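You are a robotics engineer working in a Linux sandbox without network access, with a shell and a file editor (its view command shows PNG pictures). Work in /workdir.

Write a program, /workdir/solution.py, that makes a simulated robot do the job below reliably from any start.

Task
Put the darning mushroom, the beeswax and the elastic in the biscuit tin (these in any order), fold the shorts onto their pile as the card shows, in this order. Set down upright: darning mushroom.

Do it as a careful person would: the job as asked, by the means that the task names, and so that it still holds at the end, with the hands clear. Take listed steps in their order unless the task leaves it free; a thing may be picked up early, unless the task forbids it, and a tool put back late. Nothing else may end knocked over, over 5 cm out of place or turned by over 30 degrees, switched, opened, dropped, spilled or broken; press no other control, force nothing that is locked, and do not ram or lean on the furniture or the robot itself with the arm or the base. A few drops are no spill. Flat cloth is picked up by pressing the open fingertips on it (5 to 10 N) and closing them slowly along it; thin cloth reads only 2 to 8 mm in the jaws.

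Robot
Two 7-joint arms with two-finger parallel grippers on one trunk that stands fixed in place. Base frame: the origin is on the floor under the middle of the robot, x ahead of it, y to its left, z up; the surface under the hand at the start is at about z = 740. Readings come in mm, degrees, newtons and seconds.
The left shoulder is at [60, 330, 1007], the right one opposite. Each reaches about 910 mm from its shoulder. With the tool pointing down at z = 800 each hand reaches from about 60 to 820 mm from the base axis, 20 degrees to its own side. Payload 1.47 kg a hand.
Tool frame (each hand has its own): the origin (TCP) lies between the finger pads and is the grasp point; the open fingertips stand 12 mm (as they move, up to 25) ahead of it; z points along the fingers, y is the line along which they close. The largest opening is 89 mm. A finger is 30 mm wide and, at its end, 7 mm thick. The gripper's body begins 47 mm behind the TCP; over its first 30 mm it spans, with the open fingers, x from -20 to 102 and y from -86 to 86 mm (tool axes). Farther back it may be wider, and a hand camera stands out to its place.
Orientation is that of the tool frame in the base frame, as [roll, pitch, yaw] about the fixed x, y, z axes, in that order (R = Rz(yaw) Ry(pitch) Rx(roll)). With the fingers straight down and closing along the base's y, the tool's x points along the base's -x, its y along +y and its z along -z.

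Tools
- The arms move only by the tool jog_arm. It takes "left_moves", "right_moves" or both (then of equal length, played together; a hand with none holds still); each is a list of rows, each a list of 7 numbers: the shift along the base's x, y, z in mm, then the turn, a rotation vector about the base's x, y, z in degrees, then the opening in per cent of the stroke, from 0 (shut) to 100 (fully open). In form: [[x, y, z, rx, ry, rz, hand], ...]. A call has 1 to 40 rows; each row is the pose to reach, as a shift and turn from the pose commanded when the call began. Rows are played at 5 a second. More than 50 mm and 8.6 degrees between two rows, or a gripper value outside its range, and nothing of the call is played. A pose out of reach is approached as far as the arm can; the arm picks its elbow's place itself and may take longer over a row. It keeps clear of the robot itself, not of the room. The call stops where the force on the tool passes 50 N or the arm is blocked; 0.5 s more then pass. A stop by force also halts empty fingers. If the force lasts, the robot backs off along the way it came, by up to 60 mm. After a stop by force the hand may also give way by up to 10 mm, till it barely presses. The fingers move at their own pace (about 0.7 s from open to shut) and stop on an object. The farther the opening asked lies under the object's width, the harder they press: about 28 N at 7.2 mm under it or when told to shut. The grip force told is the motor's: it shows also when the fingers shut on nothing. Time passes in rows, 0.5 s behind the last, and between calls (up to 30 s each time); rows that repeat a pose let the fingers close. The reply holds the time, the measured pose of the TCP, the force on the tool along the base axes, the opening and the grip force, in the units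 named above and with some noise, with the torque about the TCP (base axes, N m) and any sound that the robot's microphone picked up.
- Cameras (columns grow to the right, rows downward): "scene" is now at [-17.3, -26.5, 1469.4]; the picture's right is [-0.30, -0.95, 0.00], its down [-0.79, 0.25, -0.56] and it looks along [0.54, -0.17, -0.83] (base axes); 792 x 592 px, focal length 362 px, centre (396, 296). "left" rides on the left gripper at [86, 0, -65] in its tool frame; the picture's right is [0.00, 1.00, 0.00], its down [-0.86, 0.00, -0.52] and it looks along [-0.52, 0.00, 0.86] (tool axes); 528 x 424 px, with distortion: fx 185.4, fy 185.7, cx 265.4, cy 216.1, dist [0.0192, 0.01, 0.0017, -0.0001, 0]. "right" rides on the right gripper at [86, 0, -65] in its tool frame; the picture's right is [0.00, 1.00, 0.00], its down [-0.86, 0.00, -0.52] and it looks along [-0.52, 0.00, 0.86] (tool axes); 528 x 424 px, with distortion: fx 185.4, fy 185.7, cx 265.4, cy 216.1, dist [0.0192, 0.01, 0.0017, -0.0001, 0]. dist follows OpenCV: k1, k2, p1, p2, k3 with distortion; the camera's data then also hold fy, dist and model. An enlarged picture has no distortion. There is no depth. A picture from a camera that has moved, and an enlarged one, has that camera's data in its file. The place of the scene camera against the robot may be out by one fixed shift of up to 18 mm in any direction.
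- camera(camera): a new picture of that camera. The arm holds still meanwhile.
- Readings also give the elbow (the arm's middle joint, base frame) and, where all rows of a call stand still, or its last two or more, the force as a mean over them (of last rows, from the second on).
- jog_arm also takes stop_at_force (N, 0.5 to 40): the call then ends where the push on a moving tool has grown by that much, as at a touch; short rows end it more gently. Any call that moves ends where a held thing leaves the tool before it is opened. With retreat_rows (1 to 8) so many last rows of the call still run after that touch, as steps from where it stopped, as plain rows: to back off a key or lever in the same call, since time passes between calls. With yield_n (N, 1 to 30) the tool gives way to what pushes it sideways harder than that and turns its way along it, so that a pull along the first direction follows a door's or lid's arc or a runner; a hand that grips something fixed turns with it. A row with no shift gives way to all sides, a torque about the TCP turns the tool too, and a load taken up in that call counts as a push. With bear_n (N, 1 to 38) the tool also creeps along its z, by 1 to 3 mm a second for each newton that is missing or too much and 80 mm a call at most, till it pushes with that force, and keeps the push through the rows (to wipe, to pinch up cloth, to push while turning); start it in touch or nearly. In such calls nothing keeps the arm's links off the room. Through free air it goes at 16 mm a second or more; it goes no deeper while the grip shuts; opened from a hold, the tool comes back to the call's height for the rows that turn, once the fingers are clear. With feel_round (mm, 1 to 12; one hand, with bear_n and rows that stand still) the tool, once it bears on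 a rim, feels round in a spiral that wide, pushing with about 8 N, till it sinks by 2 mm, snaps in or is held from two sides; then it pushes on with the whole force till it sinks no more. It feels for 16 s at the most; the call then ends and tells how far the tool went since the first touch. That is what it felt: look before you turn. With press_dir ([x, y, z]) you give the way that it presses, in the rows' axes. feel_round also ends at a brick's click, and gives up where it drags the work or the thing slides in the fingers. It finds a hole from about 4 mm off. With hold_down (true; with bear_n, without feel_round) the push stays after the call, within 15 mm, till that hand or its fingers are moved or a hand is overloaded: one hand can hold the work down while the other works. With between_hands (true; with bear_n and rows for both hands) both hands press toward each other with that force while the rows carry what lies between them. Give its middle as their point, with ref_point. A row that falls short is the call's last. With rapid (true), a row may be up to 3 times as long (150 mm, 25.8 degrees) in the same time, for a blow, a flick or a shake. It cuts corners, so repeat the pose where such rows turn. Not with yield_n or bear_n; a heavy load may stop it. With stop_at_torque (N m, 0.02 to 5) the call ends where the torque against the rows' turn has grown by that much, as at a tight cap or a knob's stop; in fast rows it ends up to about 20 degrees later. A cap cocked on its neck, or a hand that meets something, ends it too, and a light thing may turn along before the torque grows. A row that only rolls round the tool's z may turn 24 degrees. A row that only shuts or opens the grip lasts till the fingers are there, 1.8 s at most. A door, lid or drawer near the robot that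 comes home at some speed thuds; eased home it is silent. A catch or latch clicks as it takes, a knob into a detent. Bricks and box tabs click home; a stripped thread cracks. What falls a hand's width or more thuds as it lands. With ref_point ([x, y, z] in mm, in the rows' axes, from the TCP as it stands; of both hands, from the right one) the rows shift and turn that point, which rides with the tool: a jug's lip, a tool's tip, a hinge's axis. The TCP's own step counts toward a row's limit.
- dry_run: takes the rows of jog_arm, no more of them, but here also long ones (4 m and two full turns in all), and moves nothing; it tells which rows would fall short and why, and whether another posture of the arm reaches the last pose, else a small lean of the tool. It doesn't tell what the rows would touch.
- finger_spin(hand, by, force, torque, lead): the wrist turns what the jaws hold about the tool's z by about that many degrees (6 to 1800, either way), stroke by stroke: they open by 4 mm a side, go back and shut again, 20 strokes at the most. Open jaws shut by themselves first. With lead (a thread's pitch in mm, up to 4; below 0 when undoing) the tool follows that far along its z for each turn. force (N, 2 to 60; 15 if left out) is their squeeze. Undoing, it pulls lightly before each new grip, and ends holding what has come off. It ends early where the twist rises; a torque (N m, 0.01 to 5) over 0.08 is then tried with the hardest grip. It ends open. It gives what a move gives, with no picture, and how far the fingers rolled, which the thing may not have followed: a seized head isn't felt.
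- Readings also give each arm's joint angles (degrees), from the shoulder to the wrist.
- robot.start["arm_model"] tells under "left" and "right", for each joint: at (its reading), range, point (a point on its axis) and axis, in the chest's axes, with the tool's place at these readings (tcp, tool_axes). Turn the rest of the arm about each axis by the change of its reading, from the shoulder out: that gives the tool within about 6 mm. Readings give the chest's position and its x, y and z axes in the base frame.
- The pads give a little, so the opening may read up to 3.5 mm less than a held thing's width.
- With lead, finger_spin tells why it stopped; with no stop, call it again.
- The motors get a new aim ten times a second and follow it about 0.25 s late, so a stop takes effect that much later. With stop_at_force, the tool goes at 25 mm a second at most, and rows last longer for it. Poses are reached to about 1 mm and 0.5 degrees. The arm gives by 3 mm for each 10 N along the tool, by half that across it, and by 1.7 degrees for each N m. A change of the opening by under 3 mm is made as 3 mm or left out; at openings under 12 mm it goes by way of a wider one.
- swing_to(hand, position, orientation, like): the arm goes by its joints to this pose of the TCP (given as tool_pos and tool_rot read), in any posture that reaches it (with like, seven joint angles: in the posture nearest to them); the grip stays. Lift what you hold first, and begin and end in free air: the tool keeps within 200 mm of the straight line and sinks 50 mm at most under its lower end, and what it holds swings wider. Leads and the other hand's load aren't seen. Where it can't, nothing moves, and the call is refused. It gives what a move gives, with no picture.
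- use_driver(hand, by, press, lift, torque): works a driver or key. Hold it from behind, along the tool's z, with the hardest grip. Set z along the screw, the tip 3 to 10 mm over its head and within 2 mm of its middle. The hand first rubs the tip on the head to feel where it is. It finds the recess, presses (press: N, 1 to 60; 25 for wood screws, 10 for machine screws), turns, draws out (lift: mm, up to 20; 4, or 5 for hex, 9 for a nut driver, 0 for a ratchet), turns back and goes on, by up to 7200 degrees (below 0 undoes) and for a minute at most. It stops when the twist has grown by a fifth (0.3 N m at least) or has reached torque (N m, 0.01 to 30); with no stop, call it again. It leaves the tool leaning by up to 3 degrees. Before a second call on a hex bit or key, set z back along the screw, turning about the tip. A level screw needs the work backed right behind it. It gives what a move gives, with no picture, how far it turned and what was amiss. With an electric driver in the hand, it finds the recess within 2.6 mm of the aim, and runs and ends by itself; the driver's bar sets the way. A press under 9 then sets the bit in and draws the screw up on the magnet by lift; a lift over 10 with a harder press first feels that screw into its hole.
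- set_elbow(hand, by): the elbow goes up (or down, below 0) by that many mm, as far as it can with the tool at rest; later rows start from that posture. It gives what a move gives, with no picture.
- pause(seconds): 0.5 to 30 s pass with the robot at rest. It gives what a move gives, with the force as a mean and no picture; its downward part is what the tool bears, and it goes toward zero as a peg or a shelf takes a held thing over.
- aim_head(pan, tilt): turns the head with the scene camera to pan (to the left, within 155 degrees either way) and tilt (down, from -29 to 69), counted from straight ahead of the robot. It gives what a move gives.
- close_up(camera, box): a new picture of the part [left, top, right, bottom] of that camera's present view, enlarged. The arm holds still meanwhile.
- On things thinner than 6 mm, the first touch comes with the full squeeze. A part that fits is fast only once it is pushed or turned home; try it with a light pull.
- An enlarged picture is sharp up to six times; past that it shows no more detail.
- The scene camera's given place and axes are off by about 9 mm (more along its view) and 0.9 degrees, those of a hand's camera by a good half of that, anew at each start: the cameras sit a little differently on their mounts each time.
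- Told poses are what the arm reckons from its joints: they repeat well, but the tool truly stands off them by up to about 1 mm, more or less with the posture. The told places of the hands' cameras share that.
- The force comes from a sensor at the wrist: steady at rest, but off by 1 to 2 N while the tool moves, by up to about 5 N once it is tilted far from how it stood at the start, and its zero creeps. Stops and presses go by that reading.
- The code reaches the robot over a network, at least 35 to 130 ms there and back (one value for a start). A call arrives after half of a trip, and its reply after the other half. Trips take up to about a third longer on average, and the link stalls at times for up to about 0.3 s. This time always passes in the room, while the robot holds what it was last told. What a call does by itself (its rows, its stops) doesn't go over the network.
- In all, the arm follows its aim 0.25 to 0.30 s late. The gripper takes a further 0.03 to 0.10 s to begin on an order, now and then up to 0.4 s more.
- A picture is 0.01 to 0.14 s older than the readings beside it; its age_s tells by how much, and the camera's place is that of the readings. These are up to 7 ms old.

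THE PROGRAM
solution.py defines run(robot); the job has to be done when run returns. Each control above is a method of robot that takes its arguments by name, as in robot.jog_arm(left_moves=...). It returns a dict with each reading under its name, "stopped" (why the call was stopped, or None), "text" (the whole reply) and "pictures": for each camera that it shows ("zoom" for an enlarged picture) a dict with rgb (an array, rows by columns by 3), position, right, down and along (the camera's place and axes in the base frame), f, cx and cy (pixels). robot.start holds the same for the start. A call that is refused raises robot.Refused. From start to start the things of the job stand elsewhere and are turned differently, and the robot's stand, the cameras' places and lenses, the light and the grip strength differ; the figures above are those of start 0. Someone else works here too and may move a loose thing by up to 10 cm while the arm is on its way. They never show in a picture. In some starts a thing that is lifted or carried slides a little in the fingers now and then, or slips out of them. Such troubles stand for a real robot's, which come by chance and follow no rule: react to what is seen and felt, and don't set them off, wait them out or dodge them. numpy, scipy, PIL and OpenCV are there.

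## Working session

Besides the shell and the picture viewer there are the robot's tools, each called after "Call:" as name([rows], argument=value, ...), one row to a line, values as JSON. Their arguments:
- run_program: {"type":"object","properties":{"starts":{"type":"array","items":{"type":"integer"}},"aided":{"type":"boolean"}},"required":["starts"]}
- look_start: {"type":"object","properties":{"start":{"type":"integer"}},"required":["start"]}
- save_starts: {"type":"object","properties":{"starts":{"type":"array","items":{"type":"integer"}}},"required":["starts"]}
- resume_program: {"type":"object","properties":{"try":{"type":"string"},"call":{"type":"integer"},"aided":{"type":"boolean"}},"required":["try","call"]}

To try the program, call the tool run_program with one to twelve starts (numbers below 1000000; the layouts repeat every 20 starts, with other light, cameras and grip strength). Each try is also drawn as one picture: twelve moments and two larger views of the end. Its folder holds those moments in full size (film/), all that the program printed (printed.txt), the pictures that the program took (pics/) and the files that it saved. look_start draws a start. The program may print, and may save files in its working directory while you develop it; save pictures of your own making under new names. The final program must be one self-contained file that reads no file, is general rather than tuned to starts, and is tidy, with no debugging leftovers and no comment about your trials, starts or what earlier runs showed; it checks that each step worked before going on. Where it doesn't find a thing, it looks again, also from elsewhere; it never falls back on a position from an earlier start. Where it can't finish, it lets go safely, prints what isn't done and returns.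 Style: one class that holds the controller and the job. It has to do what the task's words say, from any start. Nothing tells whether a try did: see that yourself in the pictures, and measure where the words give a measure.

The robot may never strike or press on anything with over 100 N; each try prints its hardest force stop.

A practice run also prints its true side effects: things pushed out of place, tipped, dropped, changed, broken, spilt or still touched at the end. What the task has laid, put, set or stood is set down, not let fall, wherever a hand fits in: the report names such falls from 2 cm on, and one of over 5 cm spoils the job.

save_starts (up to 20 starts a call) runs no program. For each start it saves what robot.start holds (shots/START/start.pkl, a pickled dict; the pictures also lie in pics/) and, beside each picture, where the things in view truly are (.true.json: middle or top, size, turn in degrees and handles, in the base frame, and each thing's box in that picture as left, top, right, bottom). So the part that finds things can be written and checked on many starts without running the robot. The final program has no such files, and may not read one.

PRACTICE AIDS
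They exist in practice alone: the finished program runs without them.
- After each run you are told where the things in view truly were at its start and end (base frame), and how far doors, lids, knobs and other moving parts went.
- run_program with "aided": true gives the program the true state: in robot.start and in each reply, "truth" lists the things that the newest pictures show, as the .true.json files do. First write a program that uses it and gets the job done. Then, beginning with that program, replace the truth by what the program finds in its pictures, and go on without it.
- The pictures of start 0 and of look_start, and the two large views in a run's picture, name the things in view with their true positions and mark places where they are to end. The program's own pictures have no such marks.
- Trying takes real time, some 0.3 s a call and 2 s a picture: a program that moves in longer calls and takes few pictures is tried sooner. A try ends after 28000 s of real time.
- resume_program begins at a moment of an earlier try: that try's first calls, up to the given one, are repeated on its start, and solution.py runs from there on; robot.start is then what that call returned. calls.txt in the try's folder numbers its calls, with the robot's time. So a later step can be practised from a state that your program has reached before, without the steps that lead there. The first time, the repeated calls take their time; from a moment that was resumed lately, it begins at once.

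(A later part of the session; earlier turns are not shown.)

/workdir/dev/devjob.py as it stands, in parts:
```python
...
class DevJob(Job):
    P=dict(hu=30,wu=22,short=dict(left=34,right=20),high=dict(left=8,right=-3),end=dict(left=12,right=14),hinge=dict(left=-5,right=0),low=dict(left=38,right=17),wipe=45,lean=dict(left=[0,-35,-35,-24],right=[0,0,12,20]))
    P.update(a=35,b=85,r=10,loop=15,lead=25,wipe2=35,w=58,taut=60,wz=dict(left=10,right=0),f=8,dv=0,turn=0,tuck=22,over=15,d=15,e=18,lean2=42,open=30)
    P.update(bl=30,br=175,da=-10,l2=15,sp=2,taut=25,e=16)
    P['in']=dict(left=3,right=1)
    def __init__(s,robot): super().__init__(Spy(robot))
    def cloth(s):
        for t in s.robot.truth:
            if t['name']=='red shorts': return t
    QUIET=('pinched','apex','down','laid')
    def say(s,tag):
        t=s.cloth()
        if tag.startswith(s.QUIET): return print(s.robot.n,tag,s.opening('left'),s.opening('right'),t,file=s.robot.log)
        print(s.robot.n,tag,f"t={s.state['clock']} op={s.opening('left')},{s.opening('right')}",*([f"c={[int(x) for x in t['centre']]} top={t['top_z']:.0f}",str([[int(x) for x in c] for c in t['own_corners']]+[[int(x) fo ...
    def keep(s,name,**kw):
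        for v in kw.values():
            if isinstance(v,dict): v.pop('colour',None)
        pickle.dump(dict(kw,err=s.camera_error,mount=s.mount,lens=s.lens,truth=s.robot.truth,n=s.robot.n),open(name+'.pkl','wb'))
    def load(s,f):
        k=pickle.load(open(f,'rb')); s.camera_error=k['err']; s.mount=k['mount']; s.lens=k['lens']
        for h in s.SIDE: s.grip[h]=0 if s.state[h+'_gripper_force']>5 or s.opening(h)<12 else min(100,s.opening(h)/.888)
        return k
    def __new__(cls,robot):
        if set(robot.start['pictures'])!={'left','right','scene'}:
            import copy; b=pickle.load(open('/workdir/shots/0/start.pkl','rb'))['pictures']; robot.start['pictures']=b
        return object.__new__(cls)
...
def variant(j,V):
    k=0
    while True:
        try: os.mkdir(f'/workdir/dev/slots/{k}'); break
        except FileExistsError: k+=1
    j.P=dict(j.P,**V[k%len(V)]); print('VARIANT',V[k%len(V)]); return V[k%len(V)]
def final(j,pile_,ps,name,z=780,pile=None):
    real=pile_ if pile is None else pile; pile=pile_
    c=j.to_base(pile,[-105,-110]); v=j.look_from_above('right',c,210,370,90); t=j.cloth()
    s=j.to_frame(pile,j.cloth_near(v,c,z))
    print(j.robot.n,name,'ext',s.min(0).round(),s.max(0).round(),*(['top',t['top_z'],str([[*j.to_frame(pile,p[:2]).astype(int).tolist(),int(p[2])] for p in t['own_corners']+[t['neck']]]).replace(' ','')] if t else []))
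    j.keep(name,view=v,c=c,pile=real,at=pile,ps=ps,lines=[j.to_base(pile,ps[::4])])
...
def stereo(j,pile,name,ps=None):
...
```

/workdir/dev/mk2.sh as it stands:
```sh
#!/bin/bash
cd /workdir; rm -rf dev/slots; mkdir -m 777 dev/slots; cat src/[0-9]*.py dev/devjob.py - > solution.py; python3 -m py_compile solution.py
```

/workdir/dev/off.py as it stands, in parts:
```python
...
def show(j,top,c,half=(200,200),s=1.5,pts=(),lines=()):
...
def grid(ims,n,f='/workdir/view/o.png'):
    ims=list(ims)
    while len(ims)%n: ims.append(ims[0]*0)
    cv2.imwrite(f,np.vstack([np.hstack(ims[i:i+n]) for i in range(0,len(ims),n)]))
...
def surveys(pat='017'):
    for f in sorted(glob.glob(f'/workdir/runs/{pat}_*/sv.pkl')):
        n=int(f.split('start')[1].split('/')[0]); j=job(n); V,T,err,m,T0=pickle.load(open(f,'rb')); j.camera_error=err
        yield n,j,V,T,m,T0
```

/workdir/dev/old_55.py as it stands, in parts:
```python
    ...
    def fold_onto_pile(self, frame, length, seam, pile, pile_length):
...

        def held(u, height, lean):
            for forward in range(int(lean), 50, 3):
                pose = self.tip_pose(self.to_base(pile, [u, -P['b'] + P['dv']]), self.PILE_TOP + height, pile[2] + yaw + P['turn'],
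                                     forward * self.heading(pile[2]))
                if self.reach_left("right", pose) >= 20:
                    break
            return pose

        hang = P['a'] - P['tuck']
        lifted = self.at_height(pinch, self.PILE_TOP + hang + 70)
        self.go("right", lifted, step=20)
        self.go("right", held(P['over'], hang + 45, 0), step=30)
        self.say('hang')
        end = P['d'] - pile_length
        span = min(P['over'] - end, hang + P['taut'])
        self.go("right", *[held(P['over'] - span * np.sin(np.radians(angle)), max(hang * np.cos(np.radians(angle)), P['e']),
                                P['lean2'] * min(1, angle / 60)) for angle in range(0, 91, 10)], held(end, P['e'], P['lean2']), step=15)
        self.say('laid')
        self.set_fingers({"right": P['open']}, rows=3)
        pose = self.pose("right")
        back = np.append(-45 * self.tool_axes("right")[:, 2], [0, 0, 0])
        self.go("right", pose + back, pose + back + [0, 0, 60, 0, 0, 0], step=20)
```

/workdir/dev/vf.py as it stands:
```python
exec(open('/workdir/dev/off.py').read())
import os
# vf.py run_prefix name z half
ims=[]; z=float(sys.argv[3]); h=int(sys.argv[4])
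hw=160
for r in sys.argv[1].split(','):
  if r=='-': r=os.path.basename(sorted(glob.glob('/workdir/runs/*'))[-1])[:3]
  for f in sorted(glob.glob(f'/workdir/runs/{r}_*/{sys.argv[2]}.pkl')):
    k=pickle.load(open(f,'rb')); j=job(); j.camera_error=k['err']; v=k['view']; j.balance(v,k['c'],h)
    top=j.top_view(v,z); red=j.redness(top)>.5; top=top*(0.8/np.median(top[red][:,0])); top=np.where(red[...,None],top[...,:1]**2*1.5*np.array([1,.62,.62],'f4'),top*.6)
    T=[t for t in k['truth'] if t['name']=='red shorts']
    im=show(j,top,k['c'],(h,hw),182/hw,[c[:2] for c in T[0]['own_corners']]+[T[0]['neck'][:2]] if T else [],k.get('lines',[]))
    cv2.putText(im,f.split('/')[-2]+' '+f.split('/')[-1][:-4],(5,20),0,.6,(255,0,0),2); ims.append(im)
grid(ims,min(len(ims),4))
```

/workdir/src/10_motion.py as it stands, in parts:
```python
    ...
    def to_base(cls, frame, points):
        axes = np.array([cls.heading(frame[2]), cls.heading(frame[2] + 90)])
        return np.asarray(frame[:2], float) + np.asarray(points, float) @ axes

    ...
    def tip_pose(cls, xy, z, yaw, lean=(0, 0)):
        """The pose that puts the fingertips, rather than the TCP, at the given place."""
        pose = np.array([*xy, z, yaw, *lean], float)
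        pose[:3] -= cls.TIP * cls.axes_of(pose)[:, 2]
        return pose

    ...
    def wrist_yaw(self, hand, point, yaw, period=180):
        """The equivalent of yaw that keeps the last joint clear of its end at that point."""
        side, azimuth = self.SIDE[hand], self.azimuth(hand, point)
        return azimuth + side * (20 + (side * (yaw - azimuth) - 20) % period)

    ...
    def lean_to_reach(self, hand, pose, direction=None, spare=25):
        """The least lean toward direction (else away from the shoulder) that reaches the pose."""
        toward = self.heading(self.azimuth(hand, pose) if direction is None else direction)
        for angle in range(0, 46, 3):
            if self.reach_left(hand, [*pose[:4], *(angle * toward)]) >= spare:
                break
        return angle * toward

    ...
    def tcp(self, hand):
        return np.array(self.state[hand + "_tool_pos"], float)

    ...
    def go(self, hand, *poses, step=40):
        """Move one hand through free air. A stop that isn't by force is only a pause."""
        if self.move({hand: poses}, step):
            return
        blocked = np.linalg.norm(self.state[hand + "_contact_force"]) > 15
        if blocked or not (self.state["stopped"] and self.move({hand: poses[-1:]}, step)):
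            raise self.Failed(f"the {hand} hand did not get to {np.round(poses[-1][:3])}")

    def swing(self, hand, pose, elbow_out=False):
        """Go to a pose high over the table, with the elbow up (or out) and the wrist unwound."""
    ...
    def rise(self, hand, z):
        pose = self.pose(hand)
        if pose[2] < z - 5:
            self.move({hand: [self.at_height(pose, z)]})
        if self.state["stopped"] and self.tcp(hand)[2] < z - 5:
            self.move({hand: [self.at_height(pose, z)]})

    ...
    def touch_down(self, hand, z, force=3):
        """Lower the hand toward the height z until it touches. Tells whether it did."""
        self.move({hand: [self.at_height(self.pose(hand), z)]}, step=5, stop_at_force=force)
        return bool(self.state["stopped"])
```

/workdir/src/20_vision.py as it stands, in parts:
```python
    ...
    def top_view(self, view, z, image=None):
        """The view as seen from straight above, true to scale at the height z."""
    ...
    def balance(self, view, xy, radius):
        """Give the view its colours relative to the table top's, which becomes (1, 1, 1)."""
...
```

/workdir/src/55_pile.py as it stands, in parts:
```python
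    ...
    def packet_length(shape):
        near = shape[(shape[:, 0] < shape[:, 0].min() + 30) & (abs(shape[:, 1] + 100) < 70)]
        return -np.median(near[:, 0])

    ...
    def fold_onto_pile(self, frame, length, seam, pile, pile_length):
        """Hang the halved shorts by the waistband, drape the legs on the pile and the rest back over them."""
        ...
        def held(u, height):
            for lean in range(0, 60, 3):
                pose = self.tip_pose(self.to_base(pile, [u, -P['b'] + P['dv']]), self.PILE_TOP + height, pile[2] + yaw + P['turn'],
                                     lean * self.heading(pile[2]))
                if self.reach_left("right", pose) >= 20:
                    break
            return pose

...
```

```bash
cd /workdir && cat > /tmp/m.py <<'EOF'
def main(j):
    k=j.load('/workdir/runs/020_start53/f2.pkl'); pile=k['pile']; ps=k['ps']
    stereo(j,pile,'s0',ps)
    def pat(u,v,yaw,force=3,w=40):
        xy=j.to_base(pile,[u,v]); y=j.wrist_yaw('right',xy,pile[2]+yaw)
        j.grip['right']=100*w/j.STROKE
        p=j.tip_pose(xy,825,y)
        j.go('right',p); ok=j.touch_down('right',760+j.TIP,force)
        print((u,v),ok,round(j.tcp('right')[2]-j.TIP),j.state['right_contact_force'][2],'top',j.cloth()['top_z'])
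        j.rise('right',825+j.TIP)
    xy=j.to_base(pile,[-185,-110]); j.swing('right',j.tip_pose(xy,880,j.wrist_yaw('right',xy,pile[2])))
    for v in (-175,-105,-35): pat(-188,v,0)
    stereo(j,pile,'s1',ps)
    xy=j.to_base(pile,[-130,-190]); j.swing('right',j.tip_pose(xy,880,j.wrist_yaw('right',xy,pile[2]+90)))
    for u,v in ((-140,-190),(-80,-165),(-35,-125)): pat(u,v,90)
    for u,v in ((-140,-28),(-55,-28)): pat(u,v,90)
    stereo(j,pile,'s2',ps)
EOF
dev/mk2.sh < /tmp/m.py
```

```text
(no output)
```

Call:
resume_program(try="020_start53", call=52, aided=true)

```text
start 53: the program ran to its end; ended at 173 s after 46 calls; force stops 0; side effects: none; picture: runs/026_start53/film.png
truly, at the start (base frame, mm): darning mushroom middle [368.0, 395.0, 768.0], turned 82.0 degrees; biscuit tin top [595.0, 255.0, 744.0], turned -90.0 degrees; beeswax middle [451.0, 305.0, 750.0], turned 122.0 degrees; elastic middle [339.0, 233.0, 753.0], turned 135.0 degrees; red shorts middle [559.0, -130.0, 743.0], its own corners (two of the hem, then the upper outer ends) [[378.0, 110.0, 748.0], [378.0, -370.0, 748.0], [742.0, -278.0, 748.0], [741.0, 14.0, 752.0]], the middle of its top edge [742.0, -130.0, 742.0], 100% lying open; biscuit tin middle [595.0, 255.0, 757.0], turned -90.0 degrees
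truly, at the end (base frame, mm): darning mushroom middle [368.0, 395.0, 768.0], turned 82.0 degrees; biscuit tin top [595.0, 255.0, 744.0], turned -90.0 degrees; beeswax middle [451.0, 305.0, 750.0], turned 122.0 degrees; elastic middle [339.0, 233.0, 753.0], turned 135.0 degrees; red shorts middle [606.0, -512.0, 782.0], its own corners (two of the hem, then the upper outer ends) [[618.0, -586.0, 772.0], [645.0, -630.0, 769.0], [685.0, -595.0, 774.0], [684.0, -593.0, 790.0]], the middle of its top edge [746.0, -464.0, 779.0], 30% lying open; folded red shorts middle [606.0, -533.0, 763.0], turned -114.0 degrees; folded red shorts middle [599.0, -520.0, 747.0], turned -117.0 degrees; biscuit tin middle [595.0, 255.0, 757.0], turned -90.0 degrees
6 s0 top 814.0 [[-75,-160,772],[-34,-188,769],[-11,-143,775],[-13,-138,792],[-7,-2,783]]
(-188, -175) True 788 1.2 top 808.0
(-188, -105) True 784 1.8 top 810.0
(-188, -35) True 785 1.5 top 809.0
23 s1 top 809.0 [[-75,-160,772],[-34,-188,769],[-11,-143,775],[-14,-139,793],[-7,-2,784]]
(-140, -190) True 784 2.0 top 801.0
(-80, -165) True 784 2.2 top 798.0
(-35, -125) True 780 1.9 top 799.0
(-140, -28) True 781 2.8 top 799.0
(-55, -28) True 780 2.3 top 800.0
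46 s2 top 800.0 [[-75,-161,772],[-33,-191,769],[-10,-143,774],[-12,-141,790],[-7,1,779]]
```

```bash
cd /workdir && python3 dev/hs.py - 's*'
```

```text
start53 s0 pct10,50,90,99 [788. 796. 806. 816.] q 0.44
start53 s1 pct10,50,90,99 [788. 794. 802. 814.] q 0.45
start53 s2 pct10,50,90,99 [788. 792. 798. 810.] q 0.45
```

View /workdir/view/o.png

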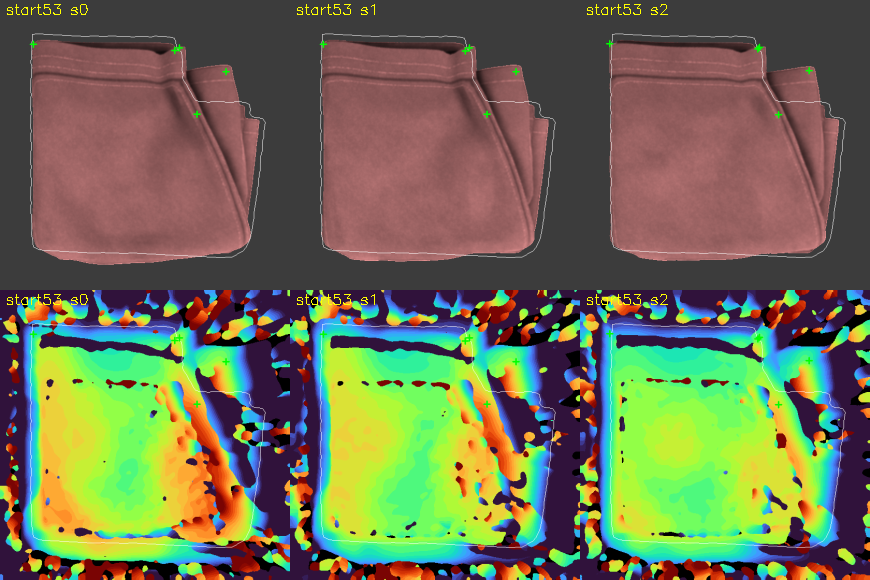

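```bash
cd /workdir && cp dev/old_55.py src/55_pile.py && python3 - <<'EOF'
import re
s=open('/workdir/src/55_pile.py').read()
s=s.replace("""        def held(u, height, lean):
            for forward in range(int(lean), 50, 3):
                pose = self.tip_pose(self.to_base(pile, [u, -P['b'] + P['dv']]), self.PILE_TOP + height, pile[2] + yaw + P['turn'],
""","""        def held(u, height, lean, part=0):
            for forward in range(int(lean), 50, 3):
                pose = self.tip_pose(self.to_base(pile, [u, -P['b'] + P['dv'] - part * P['side']]), self.PILE_TOP + height, pile[2] + yaw + P['turn'] - part * P['twist'],
""")
s=s.replace("held(P['over'], hang + 45, 0)","held(P['over'], hang + 45, 0, 1)")
s=s.replace("P['lean2'] * min(1, angle / 60)) for angle","P['lean2'] * min(1, angle / 60), np.interp(angle, P['fade'], [1, 0])) for angle")
s+='''
    def pat(self, frame, spots, top):
        """Press the cloth lightly at the spots (u, v, the fingers' spread direction) of a frame."""
        self.grip["right"] = 45
        for index, (u, v, across) in enumerate(spots):
            xy = self.to_base(frame, [u, v])
            pose = self.tip_pose(xy, top + 50, self.wrist_yaw("right", xy, frame[2] + across))
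            pose = self.tip_pose(xy, top + 50, pose[3], self.lean_to_reach("right", pose))
            if index == 0:
                self.swing("right", pose + [0, 0, 60, 0, 0, 0])
            self.go("right", pose)
            self.touch_down("right", pose[2] - 55)
            self.rise("right", pose[2])
'''
open('/workdir/src/55_pile.py','w').write(s)
d=open('/workdir/dev/devjob.py').read()
d=d.replace("    P['in']=","    P.update(a=195,b=95,w=58,f=8,tuck=22,over=60,taut=20,d=15,e=22,lean2=42,open=25,side=0,twist=0,fade=[0,90],dv=0,turn=0)\n    P['in']=")
open('/workdir/dev/devjob.py','w').write(d)
EOF
cat > /tmp/m.py <<'EOF'
def main(j):
    variant(j,[dict(side=45,a=198),dict(twist=25,a=198),dict(side=45,a=198,b=110,fade=[20,80]),dict(side=30,twist=15,a=198,b=80)])
    k=j.load('/workdir/runs/020_start53/f1.pkl'); pile=k['pile']; ps=k['ps']
    j.fold_onto_pile(k['frame'],k['length'],k['seam'],pile,j.packet_length(ps))
    final(j,pile,ps,'f2')
EOF
dev/mk2.sh < /tmp/m.py; python3 -c "
import pickle;k=pickle.load(open('/workdir/runs/020_start53/f1.pkl','rb'));print(k.keys(),k['n'])"
```

```text
dict_keys(['view', 'frame', 'shape', 'length', 'c', 'seam', 'pile', 'ps', 'err', 'mount', 'lens', 'truth', 'n']) 39
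```

Call:
resume_program(try="020_start53", call=39, aided=true)

```text
start 53: the program ran to its end; ended at 107 s after 13 calls; force stops 0; side effects: none; picture: runs/027_start53/film.png
truly, at the start (base frame, mm): darning mushroom middle [368.0, 395.0, 768.0], turned 82.0 degrees; biscuit tin top [595.0, 255.0, 744.0], turned -90.0 degrees; beeswax middle [451.0, 305.0, 750.0], turned 122.0 degrees; elastic middle [339.0, 233.0, 753.0], turned 135.0 degrees; red shorts middle [559.0, -130.0, 743.0], its own corners (two of the hem, then the upper outer ends) [[378.0, 110.0, 748.0], [378.0, -370.0, 748.0], [742.0, -278.0, 748.0], [741.0, 14.0, 752.0]], the middle of its top edge [742.0, -130.0, 742.0], 100% lying open; biscuit tin middle [595.0, 255.0, 757.0], turned -90.0 degrees
truly, at the end (base frame, mm): darning mushroom middle [368.0, 395.0, 768.0], turned 82.0 degrees; biscuit tin top [595.0, 255.0, 744.0], turned -90.0 degrees; beeswax middle [451.0, 305.0, 750.0], turned 122.0 degrees; elastic middle [339.0, 233.0, 753.0], turned 135.0 degrees; red shorts middle [603.0, -519.0, 783.0], its own corners (two of the hem, then the upper outer ends) [[602.0, -642.0, 772.0], [617.0, -653.0, 774.0], [692.0, -605.0, 775.0], [675.0, -602.0, 791.0]], the middle of its top edge [747.0, -484.0, 789.0], 31% lying open; folded red shorts middle [606.0, -533.0, 763.0], turned -114.0 degrees; folded red shorts middle [599.0, -520.0, 747.0], turned -117.0 degrees; biscuit tin middle [595.0, 255.0, 757.0], turned -90.0 degrees
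VARIANT {'side': 45, 'a': 198}
5 pinch2 t=84.7 op=29.9,9.3 c=[538, -139, 748] top=779 [[371,-241,762],[360,-248,743],[703,-188,746],[691,-182,765],[711,-54,761]]
7 hang t=92.6 op=29.9,7.5 c=[751, -623, 904] top=1008 [[681,-660,827],[706,-670,809],[747,-670,792],[773,-682,820],[819,-566,800]]
13 f2 ext [-220. -228.] [ 5. -2.] top 808.0 [[-67,-219,772],[-49,-223,774],[0,-149,775],[-16,-153,791],[1,-16,789]]
```

Call:
resume_program(try="020_start53", call=39, aided=true)

```text
start 53: the program ran to its end; ended at 110 s after 13 calls; force stops 0; side effects: none; picture: runs/028_start53/film.png
truly, at the start (base frame, mm): darning mushroom middle [368.0, 395.0, 768.0], turned 82.0 degrees; biscuit tin top [595.0, 255.0, 744.0], turned -90.0 degrees; beeswax middle [451.0, 305.0, 750.0], turned 122.0 degrees; elastic middle [339.0, 233.0, 753.0], turned 135.0 degrees; red shorts middle [559.0, -130.0, 743.0], its own corners (two of the hem, then the upper outer ends) [[378.0, 110.0, 748.0], [378.0, -370.0, 748.0], [742.0, -278.0, 748.0], [741.0, 14.0, 752.0]], the middle of its top edge [742.0, -130.0, 742.0], 100% lying open; biscuit tin middle [595.0, 255.0, 757.0], turned -90.0 degrees
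truly, at the end (base frame, mm): darning mushroom middle [368.0, 395.0, 768.0], turned 82.0 degrees; biscuit tin top [595.0, 255.0, 744.0], turned -90.0 degrees; beeswax middle [451.0, 305.0, 750.0], turned 122.0 degrees; elastic middle [339.0, 233.0, 753.0], turned 135.0 degrees; red shorts middle [608.0, -509.0, 784.0], its own corners (two of the hem, then the upper outer ends) [[644.0, -576.0, 772.0], [646.0, -624.0, 771.0], [696.0, -589.0, 773.0], [686.0, -589.0, 791.0]], the middle of its top edge [749.0, -466.0, 789.0], 29% lying open; folded red shorts middle [606.0, -533.0, 763.0], turned -114.0 degrees; folded red shorts middle [599.0, -520.0, 747.0], turned -117.0 degrees; biscuit tin middle [595.0, 255.0, 757.0], turned -90.0 degrees
VARIANT {'twist': 25, 'a': 198}
5 pinch2 t=86.3 op=29.9,9.3 c=[538, -139, 748] top=780 [[369,-240,762],[358,-247,743],[703,-188,745],[696,-180,763],[711,-50,759]]
7 hang t=94.5 op=29.9,7.5 c=[773, -576, 906] top=1016 [[696,-565,823],[692,-597,810],[787,-624,794],[798,-640,818],[856,-523,812]]
13 f2 ext [-218. -222.] [-1.  4.] top 809.0 [[-55,-142,772],[-34,-185,771],[-2,-133,773],[-12,-137,791],[-3,0,789]]
```

Call:
resume_program(try="020_start53", call=39, aided=true)

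```text
start 53: the program ran to its end; ended at 109 s after 13 calls; force stops 0; side effects: none; picture: runs/029_start53/film.png
truly, at the start (base frame, mm): darning mushroom middle [368.0, 395.0, 768.0], turned 82.0 degrees; biscuit tin top [595.0, 255.0, 744.0], turned -90.0 degrees; beeswax middle [451.0, 305.0, 750.0], turned 122.0 degrees; elastic middle [339.0, 233.0, 753.0], turned 135.0 degrees; red shorts middle [559.0, -130.0, 743.0], its own corners (two of the hem, then the upper outer ends) [[378.0, 110.0, 748.0], [378.0, -370.0, 748.0], [742.0, -278.0, 748.0], [741.0, 14.0, 752.0]], the middle of its top edge [742.0, -130.0, 742.0], 100% lying open; biscuit tin middle [595.0, 255.0, 757.0], turned -90.0 degrees
truly, at the end (base frame, mm): darning mushroom middle [368.0, 395.0, 768.0], turned 82.0 degrees; biscuit tin top [595.0, 255.0, 744.0], turned -90.0 degrees; beeswax middle [451.0, 305.0, 750.0], turned 122.0 degrees; elastic middle [339.0, 233.0, 753.0], turned 135.0 degrees; red shorts middle [600.0, -528.0, 785.0], its own corners (two of the hem, then the upper outer ends) [[557.0, -634.0, 772.0], [601.0, -660.0, 767.0], [680.0, -625.0, 774.0], [668.0, -612.0, 796.0]], the middle of its top edge [747.0, -504.0, 787.0], 30% lying open; folded red shorts middle [606.0, -533.0, 763.0], turned -114.0 degrees; folded red shorts middle [599.0, -520.0, 747.0], turned -117.0 degrees; biscuit tin middle [595.0, 255.0, 757.0], turned -90.0 degrees
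VARIANT {'side': 45, 'a': 198, 'b': 110, 'fade': [20, 80]}
5 pinch2 t=86.7 op=29.9,7.5 c=[539, -141, 747] top=781 [[375,-245,763],[363,-254,743],[706,-189,746],[693,-183,765],[714,-57,763]]
7 hang t=94.2 op=29.9,7.2 c=[753, -635, 904] top=1009 [[685,-709,846],[713,-717,824],[761,-688,796],[790,-694,826],[828,-581,797]]
13 f2 ext [-228. -236.] [12. -2.] top 813.0 [[-112,-230,772],[-61,-236,767],[-3,-172,774],[-19,-165,796],[9,-34,787]]
```

Call:
resume_program(try="020_start53", call=39, aided=true)

```text
start 53: the program ran to its end; ended at 108 s after 13 calls; force stops 0; side effects: none; picture: runs/030_start53/film.png
truly, at the start (base frame, mm): darning mushroom middle [368.0, 395.0, 768.0], turned 82.0 degrees; biscuit tin top [595.0, 255.0, 744.0], turned -90.0 degrees; beeswax middle [451.0, 305.0, 750.0], turned 122.0 degrees; elastic middle [339.0, 233.0, 753.0], turned 135.0 degrees; red shorts middle [559.0, -130.0, 743.0], its own corners (two of the hem, then the upper outer ends) [[378.0, 110.0, 748.0], [378.0, -370.0, 748.0], [742.0, -278.0, 748.0], [741.0, 14.0, 752.0]], the middle of its top edge [742.0, -130.0, 742.0], 100% lying open; biscuit tin middle [595.0, 255.0, 757.0], turned -90.0 degrees
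truly, at the end (base frame, mm): darning mushroom middle [368.0, 395.0, 768.0], turned 82.0 degrees; biscuit tin top [595.0, 255.0, 744.0], turned -90.0 degrees; beeswax middle [451.0, 305.0, 750.0], turned 122.0 degrees; elastic middle [339.0, 233.0, 753.0], turned 135.0 degrees; red shorts middle [610.0, -508.0, 783.0], its own corners (two of the hem, then the upper outer ends) [[644.0, -586.0, 772.0], [639.0, -633.0, 768.0], [708.0, -575.0, 780.0], [694.0, -582.0, 793.0]], the middle of its top edge [749.0, -456.0, 789.0], 30% lying open; folded red shorts middle [606.0, -533.0, 763.0], turned -114.0 degrees; folded red shorts middle [599.0, -520.0, 747.0], turned -117.0 degrees; biscuit tin middle [595.0, 255.0, 757.0], turned -90.0 degrees
VARIANT {'side': 30, 'twist': 15, 'a': 198, 'b': 80}
5 pinch2 t=86.1 op=29.9,12.5 c=[536, -137, 747] top=775 [[363,-236,761],[352,-243,743],[700,-185,745],[696,-175,763],[708,-46,757]]
7 hang t=93.7 op=29.9,6.7 c=[762, -595, 904] top=1012 [[683,-582,816],[684,-617,804],[789,-630,794],[781,-653,810],[847,-540,812]]
13 f2 ext [-219. -222.] [ 1. 15.] top 810.0 [[-51,-151,772],[-37,-196,768],[2,-115,780],[-7,-127,793],[-7,9,789]]
```

```bash
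cd /workdir && python3 dev/vf.py 027,028,029,030 f2 785 160
```

```text
(no output)
```

View /workdir/view/o.png

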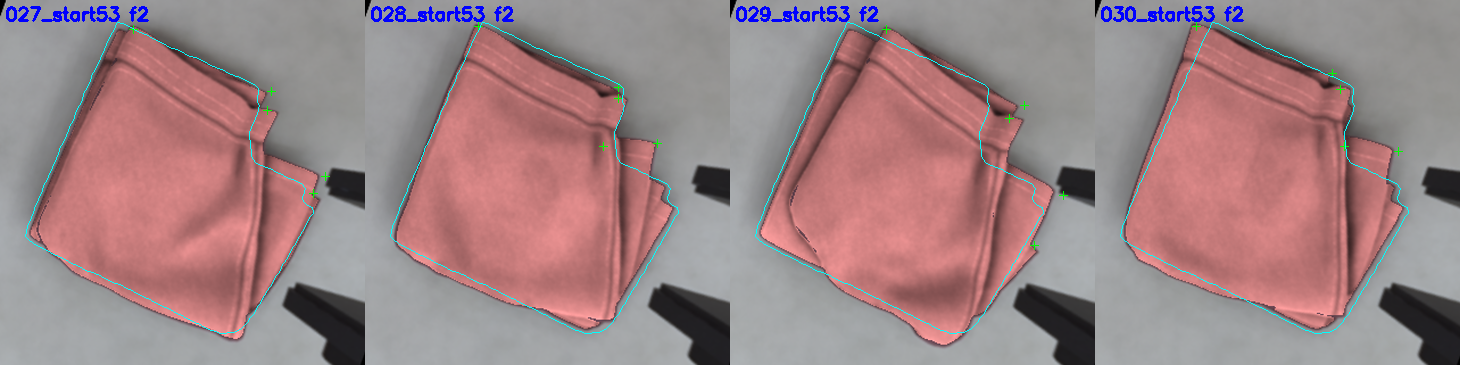

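```bash
cd /workdir && cat > /tmp/m.py <<'EOF'
def main(j):
    variant(j,[dict(side=50,a=198,b=85,dv=4,d=18),dict(side=38,a=198,b=95,dv=7,d=18),dict(side=50,a=198,b=90,dv=5,fade=[0,65],d=18)])
    k=j.load('/workdir/runs/020_start53/f1.pkl'); pile=k['pile']; ps=k['ps']
    j.fold_onto_pile(k['frame'],k['length'],k['seam'],pile,j.packet_length(ps))
    j.pat(pile,[(-183,-175,0),(-188,-105,0),(-175,-40,0),(-130,-175,90),(-75,-155,90),(-30,-120,90),(-55,-30,90),(-125,-30,90)],768)
    final(j,pile,ps,'f2')
EOF
dev/mk2.sh < /tmp/m.py
```

```text
(no output)
```

Call:
resume_program(try="020_start53", call=39, aided=true)

```text
start 53: the program ran to its end; ended at 154 s after 38 calls; force stops 0; side effects: none; picture: runs/031_start53/film.png
truly, at the start (base frame, mm): darning mushroom middle [368.0, 395.0, 768.0], turned 82.0 degrees; biscuit tin top [595.0, 255.0, 744.0], turned -90.0 degrees; beeswax middle [451.0, 305.0, 750.0], turned 122.0 degrees; elastic middle [339.0, 233.0, 753.0], turned 135.0 degrees; red shorts middle [559.0, -130.0, 743.0], its own corners (two of the hem, then the upper outer ends) [[378.0, 110.0, 748.0], [378.0, -370.0, 748.0], [742.0, -278.0, 748.0], [741.0, 14.0, 752.0]], the middle of its top edge [742.0, -130.0, 742.0], 100% lying open; biscuit tin middle [595.0, 255.0, 757.0], turned -90.0 degrees
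truly, at the end (base frame, mm): darning mushroom middle [368.0, 395.0, 768.0], turned 82.0 degrees; biscuit tin top [595.0, 255.0, 744.0], turned -90.0 degrees; beeswax middle [451.0, 305.0, 750.0], turned 122.0 degrees; elastic middle [339.0, 233.0, 753.0], turned 135.0 degrees; red shorts middle [609.0, -511.0, 781.0], its own corners (two of the hem, then the upper outer ends) [[633.0, -591.0, 772.0], [620.0, -648.0, 766.0], [695.0, -590.0, 776.0], [688.0, -591.0, 791.0]], the middle of its top edge [752.0, -466.0, 783.0], 31% lying open; folded red shorts middle [606.0, -533.0, 763.0], turned -114.0 degrees; folded red shorts middle [599.0, -520.0, 747.0], turned -117.0 degrees; biscuit tin middle [595.0, 255.0, 757.0], turned -90.0 degrees
VARIANT {'side': 50, 'a': 198, 'b': 85, 'dv': 4, 'd': 18}
5 pinch2 t=86.5 op=29.9,7.2 c=[535, -137, 747] top=779 [[366,-237,761],[355,-243,743],[698,-185,746],[693,-176,763],[706,-47,758]]
7 hang t=94.0 op=29.9,7.2 c=[758, -621, 908] top=1011 [[711,-648,820],[709,-682,811],[801,-657,806],[801,-686,824],[832,-556,810]]
38 f2 ext [-213. -222.] [1. 5.] top 802.0 [[-59,-160,772],[-48,-217,766],[-3,-134,776],[-9,-138,791],[0,1,783]]
```

Call:
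resume_program(try="020_start53", call=39, aided=true)

```text
start 53: the program ran to its end; ended at 152 s after 38 calls; force stops 0; side effects: none; picture: runs/032_start53/film.png
truly, at the start (base frame, mm): darning mushroom middle [368.0, 395.0, 768.0], turned 82.0 degrees; biscuit tin top [595.0, 255.0, 744.0], turned -90.0 degrees; beeswax middle [451.0, 305.0, 750.0], turned 122.0 degrees; elastic middle [339.0, 233.0, 753.0], turned 135.0 degrees; red shorts middle [559.0, -130.0, 743.0], its own corners (two of the hem, then the upper outer ends) [[378.0, 110.0, 748.0], [378.0, -370.0, 748.0], [742.0, -278.0, 748.0], [741.0, 14.0, 752.0]], the middle of its top edge [742.0, -130.0, 742.0], 100% lying open; biscuit tin middle [595.0, 255.0, 757.0], turned -90.0 degrees
truly, at the end (base frame, mm): darning mushroom middle [368.0, 395.0, 768.0], turned 82.0 degrees; biscuit tin top [595.0, 255.0, 744.0], turned -90.0 degrees; beeswax middle [451.0, 305.0, 750.0], turned 122.0 degrees; elastic middle [339.0, 233.0, 753.0], turned 135.0 degrees; red shorts middle [610.0, -511.0, 781.0], its own corners (two of the hem, then the upper outer ends) [[612.0, -621.0, 772.0], [625.0, -644.0, 783.0], [698.0, -598.0, 775.0], [691.0, -589.0, 789.0]], the middle of its top edge [754.0, -465.0, 780.0], 31% lying open; folded red shorts middle [606.0, -533.0, 763.0], turned -114.0 degrees; folded red shorts middle [599.0, -520.0, 747.0], turned -117.0 degrees; biscuit tin middle [595.0, 255.0, 757.0], turned -90.0 degrees
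VARIANT {'side': 38, 'a': 198, 'b': 95, 'dv': 7, 'd': 18}
5 pinch2 t=86.3 op=29.9,9.3 c=[538, -139, 748] top=780 [[369,-240,762],[358,-247,743],[703,-188,745],[696,-180,763],[711,-50,759]]
7 hang t=94.0 op=29.9,7.5 c=[759, -611, 905] top=1010 [[684,-637,827],[705,-665,814],[771,-662,795],[794,-668,818],[828,-544,804]]
38 f2 ext [-213. -222.] [3. 5.] top 802.0 [[-67,-196,772],[-45,-212,783],[2,-140,775],[-7,-135,789],[0,3,780]]
```

Call:
resume_program(try="020_start53", call=39, aided=true)

```text
start 53: the program ran to its end; ended at 154 s after 38 calls; force stops 0; side effects: none; picture: runs/033_start53/film.png
truly, at the start (base frame, mm): darning mushroom middle [368.0, 395.0, 768.0], turned 82.0 degrees; biscuit tin top [595.0, 255.0, 744.0], turned -90.0 degrees; beeswax middle [451.0, 305.0, 750.0], turned 122.0 degrees; elastic middle [339.0, 233.0, 753.0], turned 135.0 degrees; red shorts middle [559.0, -130.0, 743.0], its own corners (two of the hem, then the upper outer ends) [[378.0, 110.0, 748.0], [378.0, -370.0, 748.0], [742.0, -278.0, 748.0], [741.0, 14.0, 752.0]], the middle of its top edge [742.0, -130.0, 742.0], 100% lying open; biscuit tin middle [595.0, 255.0, 757.0], turned -90.0 degrees
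truly, at the end (base frame, mm): darning mushroom middle [368.0, 395.0, 768.0], turned 82.0 degrees; biscuit tin top [595.0, 255.0, 744.0], turned -90.0 degrees; beeswax middle [451.0, 305.0, 750.0], turned 122.0 degrees; elastic middle [339.0, 233.0, 753.0], turned 135.0 degrees; red shorts middle [608.0, -520.0, 780.0], its own corners (two of the hem, then the upper outer ends) [[589.0, -644.0, 772.0], [609.0, -654.0, 773.0], [694.0, -612.0, 774.0], [676.0, -608.0, 791.0]], the middle of its top edge [754.0, -489.0, 786.0], 33% lying open; folded red shorts middle [606.0, -533.0, 763.0], turned -114.0 degrees; folded red shorts middle [599.0, -520.0, 747.0], turned -117.0 degrees; biscuit tin middle [595.0, 255.0, 757.0], turned -90.0 degrees
VARIANT {'side': 50, 'a': 198, 'b': 90, 'dv': 5, 'fade': [0, 65], 'd': 18}
5 pinch2 t=85.9 op=29.9,7.2 c=[538, -139, 748] top=778 [[368,-242,760],[356,-245,743],[704,-187,745],[693,-180,765],[711,-54,763]]
7 hang t=93.4 op=29.9,6.7 c=[759, -626, 903] top=1008 [[696,-689,830],[723,-686,808],[752,-671,792],[784,-673,819],[837,-574,804]]
38 f2 ext [-218. -234.] [12.  1.] top 797.0 [[-78,-226,772],[-56,-227,773],[4,-155,774],[-13,-158,791],[10,-18,786]]
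```

```bash
cd /workdir && python3 dev/vf.py 031,032,033 f2 785 160
```

```text
(no output)
```

View /workdir/view/o.png

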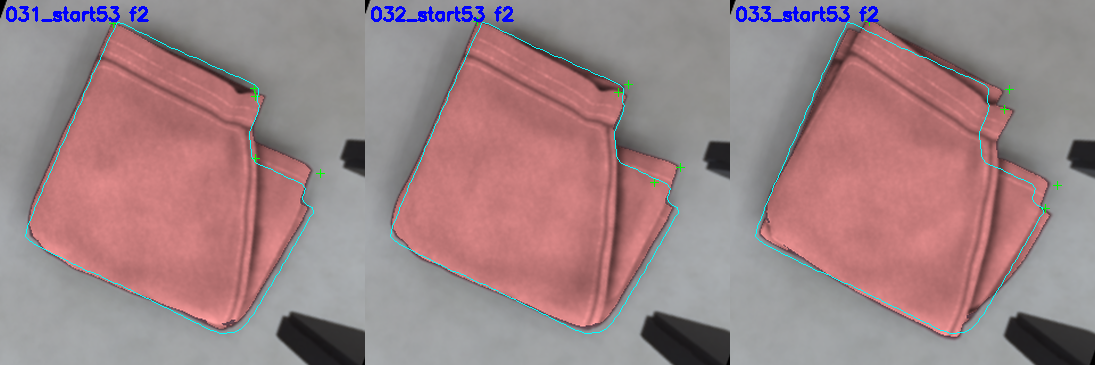

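```bash
cd /workdir && sed -i "s/P.update(a=195,b=95,w=58,f=8,tuck=22,over=60,taut=20,d=15,e=22,lean2=42,open=25,side=0,twist=0,fade=\[0,90\],dv=0,turn=0)/P.update(a=199,b=92,w=58,f=8,tuck=22,over=60,taut=20,d=17,e=22,lean2=42,open=25,side=42,twist=0,fade=[0,90],dv=6,turn=0)/" dev/devjob.py && cat dev/r_sv.py && cat > /tmp/a.py <<'EOF'
exec(open('/workdir/dev/off.py').read())
ims=[]
for n,j,V,T,m,T0 in surveys():
    v=V['scene']; j.balance(v,np.array([520,180.]),300)
    print(n,v['rgb'].shape,round(v['f']),[(t['name'][:4],np.array(t.get('centre',t.get('top'))).astype(int).tolist()) for t in T0 if 'shorts' not in t['name'] and 'card' not in t['name']][:0])
    ims.append(show(j,j.top_view(v,750),(510,150),(270,300),.55))
print(T0)
grid(ims,4)
EOF
python3 /tmp/a.py
```

```text
def main(j):
    m=j.calibrate(); V={}; T={}
    def k(n,v): V[n]=v; T[n]=j.robot.truth; v.pop('colour')
    k('scene',j.look('scene',m+[-30,400],330))
    k('wide',j.look('scene',np.array([550.,0]),700))
    k('pile1',j.look_from_above('right',m+[0,-400],260,380))
    P=[t for t in j.robot.truth if t['name'].startswith('folded')]
    k('pile2',j.look_from_above('right',np.array(P[0]['centre'][:2]),180,330,90))
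    j.rest('right')
    for t in j.robot.start['truth']:
        if t['name'].split()[-1] in('tin','mushroom','beeswax','elastic') and t['name'].split()[-1] not in V:
            k(t['name'].split()[-1],j.look_from_above('left',np.array(t.get('centre',t.get('top'))[:2]),150,260))
    pickle.dump((V,T,j.camera_error,m,j.robot.start['truth']),open('sv.pkl','wb'))
106 (592, 792, 3) 999 []
128 (592, 792, 3) 903 []
149 (592, 792, 3) 961 []
171 (592, 792, 3) 929 []
192 (592, 792, 3) 777 []
21 (592, 792, 3) 909 []
214 (592, 792, 3) 938 []
237 (592, 792, 3) 823 []
258 (592, 792, 3) 907 []
43 (592, 792, 3) 824 []
64 (592, 792, 3) 1011 []
85 (592, 792, 3) 1010 []
[{'name': 'darning mushroom', 'centre': [507.0, 342.0, 768.0], 'size': [55.0, 55.0, 56.0], 'yaw': -57.0, 'tilt': 0, 'foot_top_z': [740.0, 796.0]}, {'name': 'biscuit tin', 'top': [695.0, 205.0, 744.0], 'size': [128.0, 148.0], 'yaw': -90.0}, {'name': 'beeswax', 'centre': [524.0, 81.0, 750.0], 'size': [40.0, 28.0, 20.0], 'yaw': 165.0, 'tilt': 0, 'foot_top_z': [740.0, 760.0]}, {'name': 'elastic', 'centre': [502.0, 194.0, 753.0], 'size': [44.0, 44.0, 25.0], 'yaw': 90.0, 'tilt': 0, 'foot_top_z': [740.0, 765.0]}, {'name': 'red shorts', 'centre': [659.0, -180.0, 743.0], 'corners': [[842.0, -328.0, 748.0], [841.0, -36.0, 751.0], [478.0, 60.0, 747.0], [478.0, -420.0, 748.0]], 'top_z': 759.0, 'own_corners': [[478.0, 60.0, 747.0], [478.0, -420.0, 748.0], [842.0, -328.0, 748.0], [841.0, -36.0, 751.0]], 'lies_open': 1.0, 'neck': [842.0, -180.0, 742.0]}, {'name': 'biscuit tin', 'centre': [695.0, 205.0, 757.0], 'size': [140.0, 160.0, 35.0], 'yaw': -90.0, 'tilt': 0, 'foot_top_z': [740.0, 775.0]}]
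```

View /workdir/view/o.png

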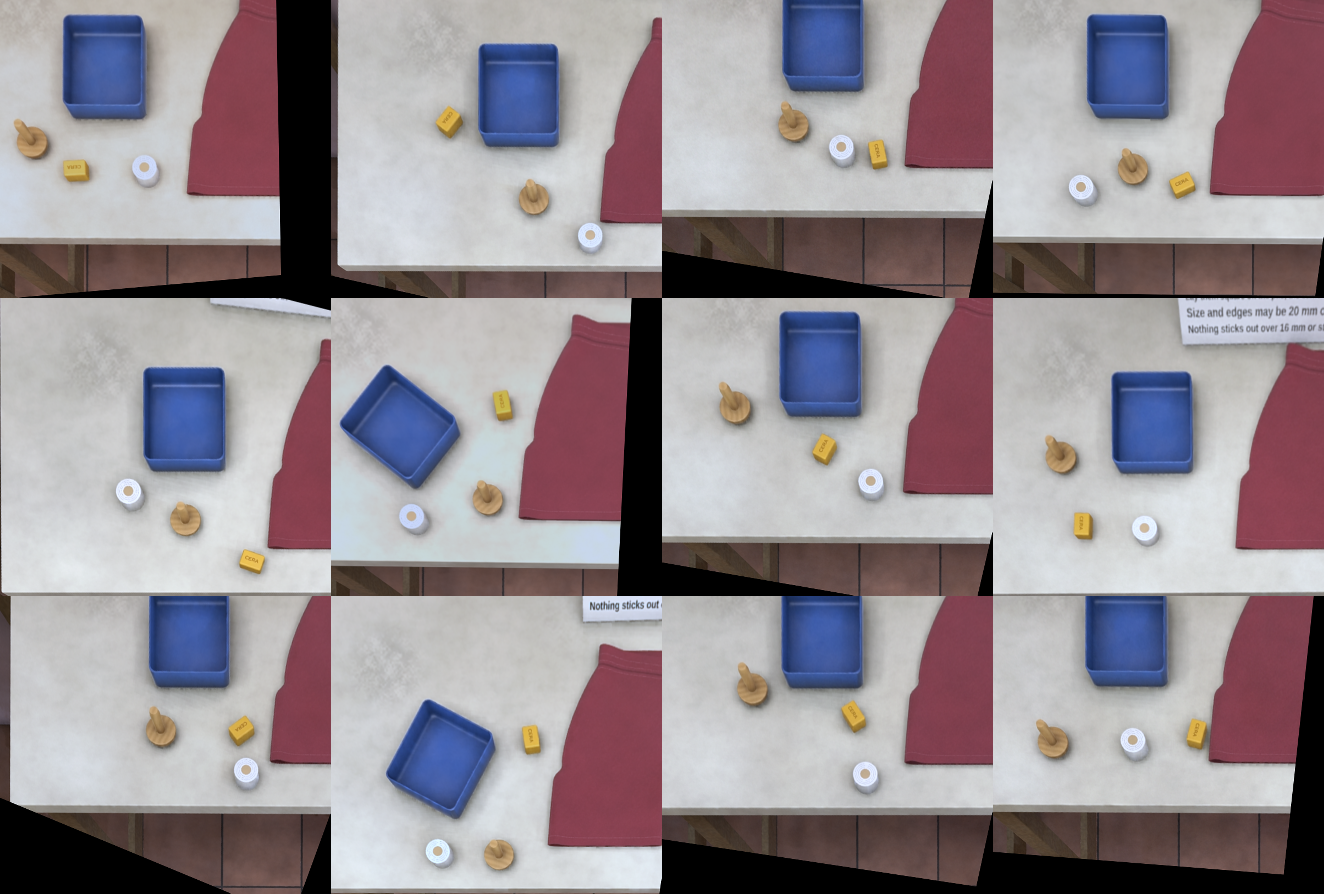

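```bash
cd /workdir && cat > /tmp/a.py <<'EOF'
exec(open('/workdir/dev/off.py').read())
ims=[[],[],[],[]]
def tr(T0,k): return [t for t in T0 if t['name'].endswith(k) and 'centre' in t][0]
for n,j,V,T,m,T0 in surveys():
    out=[]
    for i,(k,z,offs) in enumerate((('mushroom',757,[(0,20),(20,0),(-20,0),(0,-20)]),('beeswax',760,[(0,8),(8,0),(-8,0),(0,-8)]),('elastic',765,[(0,16),(16,0),(-16,0),(0,-16)]),('elastic',765,[(0,0)]),('tin',760,[(0,20),(40,0),(-40,0),(0,-20)]))):
        t=tr(T[k],k); c=np.array(t['centre'][:2])
        for cam in ('scene',k):
            v=V[cam]; j.balance(v,c if cam!='scene' else m+[-30,400],150 if cam!='scene' else 330); top=j.top_view(v,z)
            col=np.median([top[int(p[1]),int(p[0])] for p in c+np.array(offs)-j.MAP_ORIGIN],0); out.append(' '.join(f'{x*100:3.0f}' for x in col))
        if i!=3: ims[min(i,3)].append(show(j,top,c,(50,50) if k!='tin' else (125,125),1.1 if k!='tin' else 111/251,[c]))
    print(f'{n:3d}',' | '.join(out))
grid([cv2.resize(i,(111,111)) for r in ims for i in r],12)
EOF
python3 /tmp/a.py
```

```text
106  93  75  52 |  91  75  56 | 102  89  47 | 102  91  54 | 103 110 126 | 101 106 119 |  99  90  76 |  96  85  70 |  35  49  84 |  42  54  89
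128  91  75  55 |  89  73  56 | 110  89  37 | 110  90  44 | 109 115 130 | 113 117 129 | 103  93  80 |  98  88  76 |  35  48  85 |  40  53  87
149  89  74  53 |  86  71  53 | 108  87  37 | 107  89  44 | 109 114 127 | 100 104 117 |  98  88  74 |  98  87  74 |  34  48  85 |  38  51  89
171  86  70  49 |  88  73  55 | 113  92  39 | 100  90  45 | 109 113 125 | 104 107 121 |  97  86  73 |  94  84  69 |  33  48  85 |  40  53  89
192  90  74  52 |  88  73  55 | 116  95  43 | 110  91  48 | 105 104 106 | 109 112 123 | 100  94  89 |  93  82  67 |  34  49  86 |  44  57  92
 21  89  73  52 |  89  75  58 | 100  91  38 | 109  89  42 |  99 104 118 | 103 108 120 |  97  86  74 |  96  85  70 |  34  48  85 |  37  51  86
214  85  68  47 |  87  72  54 | 109  88  39 | 106  89  43 | 112 117 131 | 100 105 121 |  99  89  76 |  99  85  72 |  35  48  85 |  40  54  90
237  86  70  49 |  87  73  54 | 105  85  33 | 106  87  44 | 113 119 134 | 107 110 121 | 102  92  77 |  92  81  67 |  33  47  84 |  44  57  91
258  89  73  51 |  86  71  53 | 110  89  38 | 109  89  44 | 112 117 131 | 112 116 129 | 102  92  77 |  97  86  73 |  34  47  85 |  37  49  85
 43  91  78  58 |  90  75  57 | 109  89  38 | 105  84  40 | 106 113 122 | 109 113 124 |  98  89  76 |  94  83  69 |  33  47  85 |  42  55  90
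 64  85  68  47 |  85  70  52 | 111  89  36 | 110  89  44 | 114 118 131 | 112 115 127 |  99  88  75 |  96  85  71 |  33  47  84 |  38  51  91
 85  90  74  53 |  87  72  53 | 112  91  39 | 109  88  42 | 113 118 130 | 109 113 126 |  97  87  74 |  94  85  71 |  33  46  83 |  37  49  85
```

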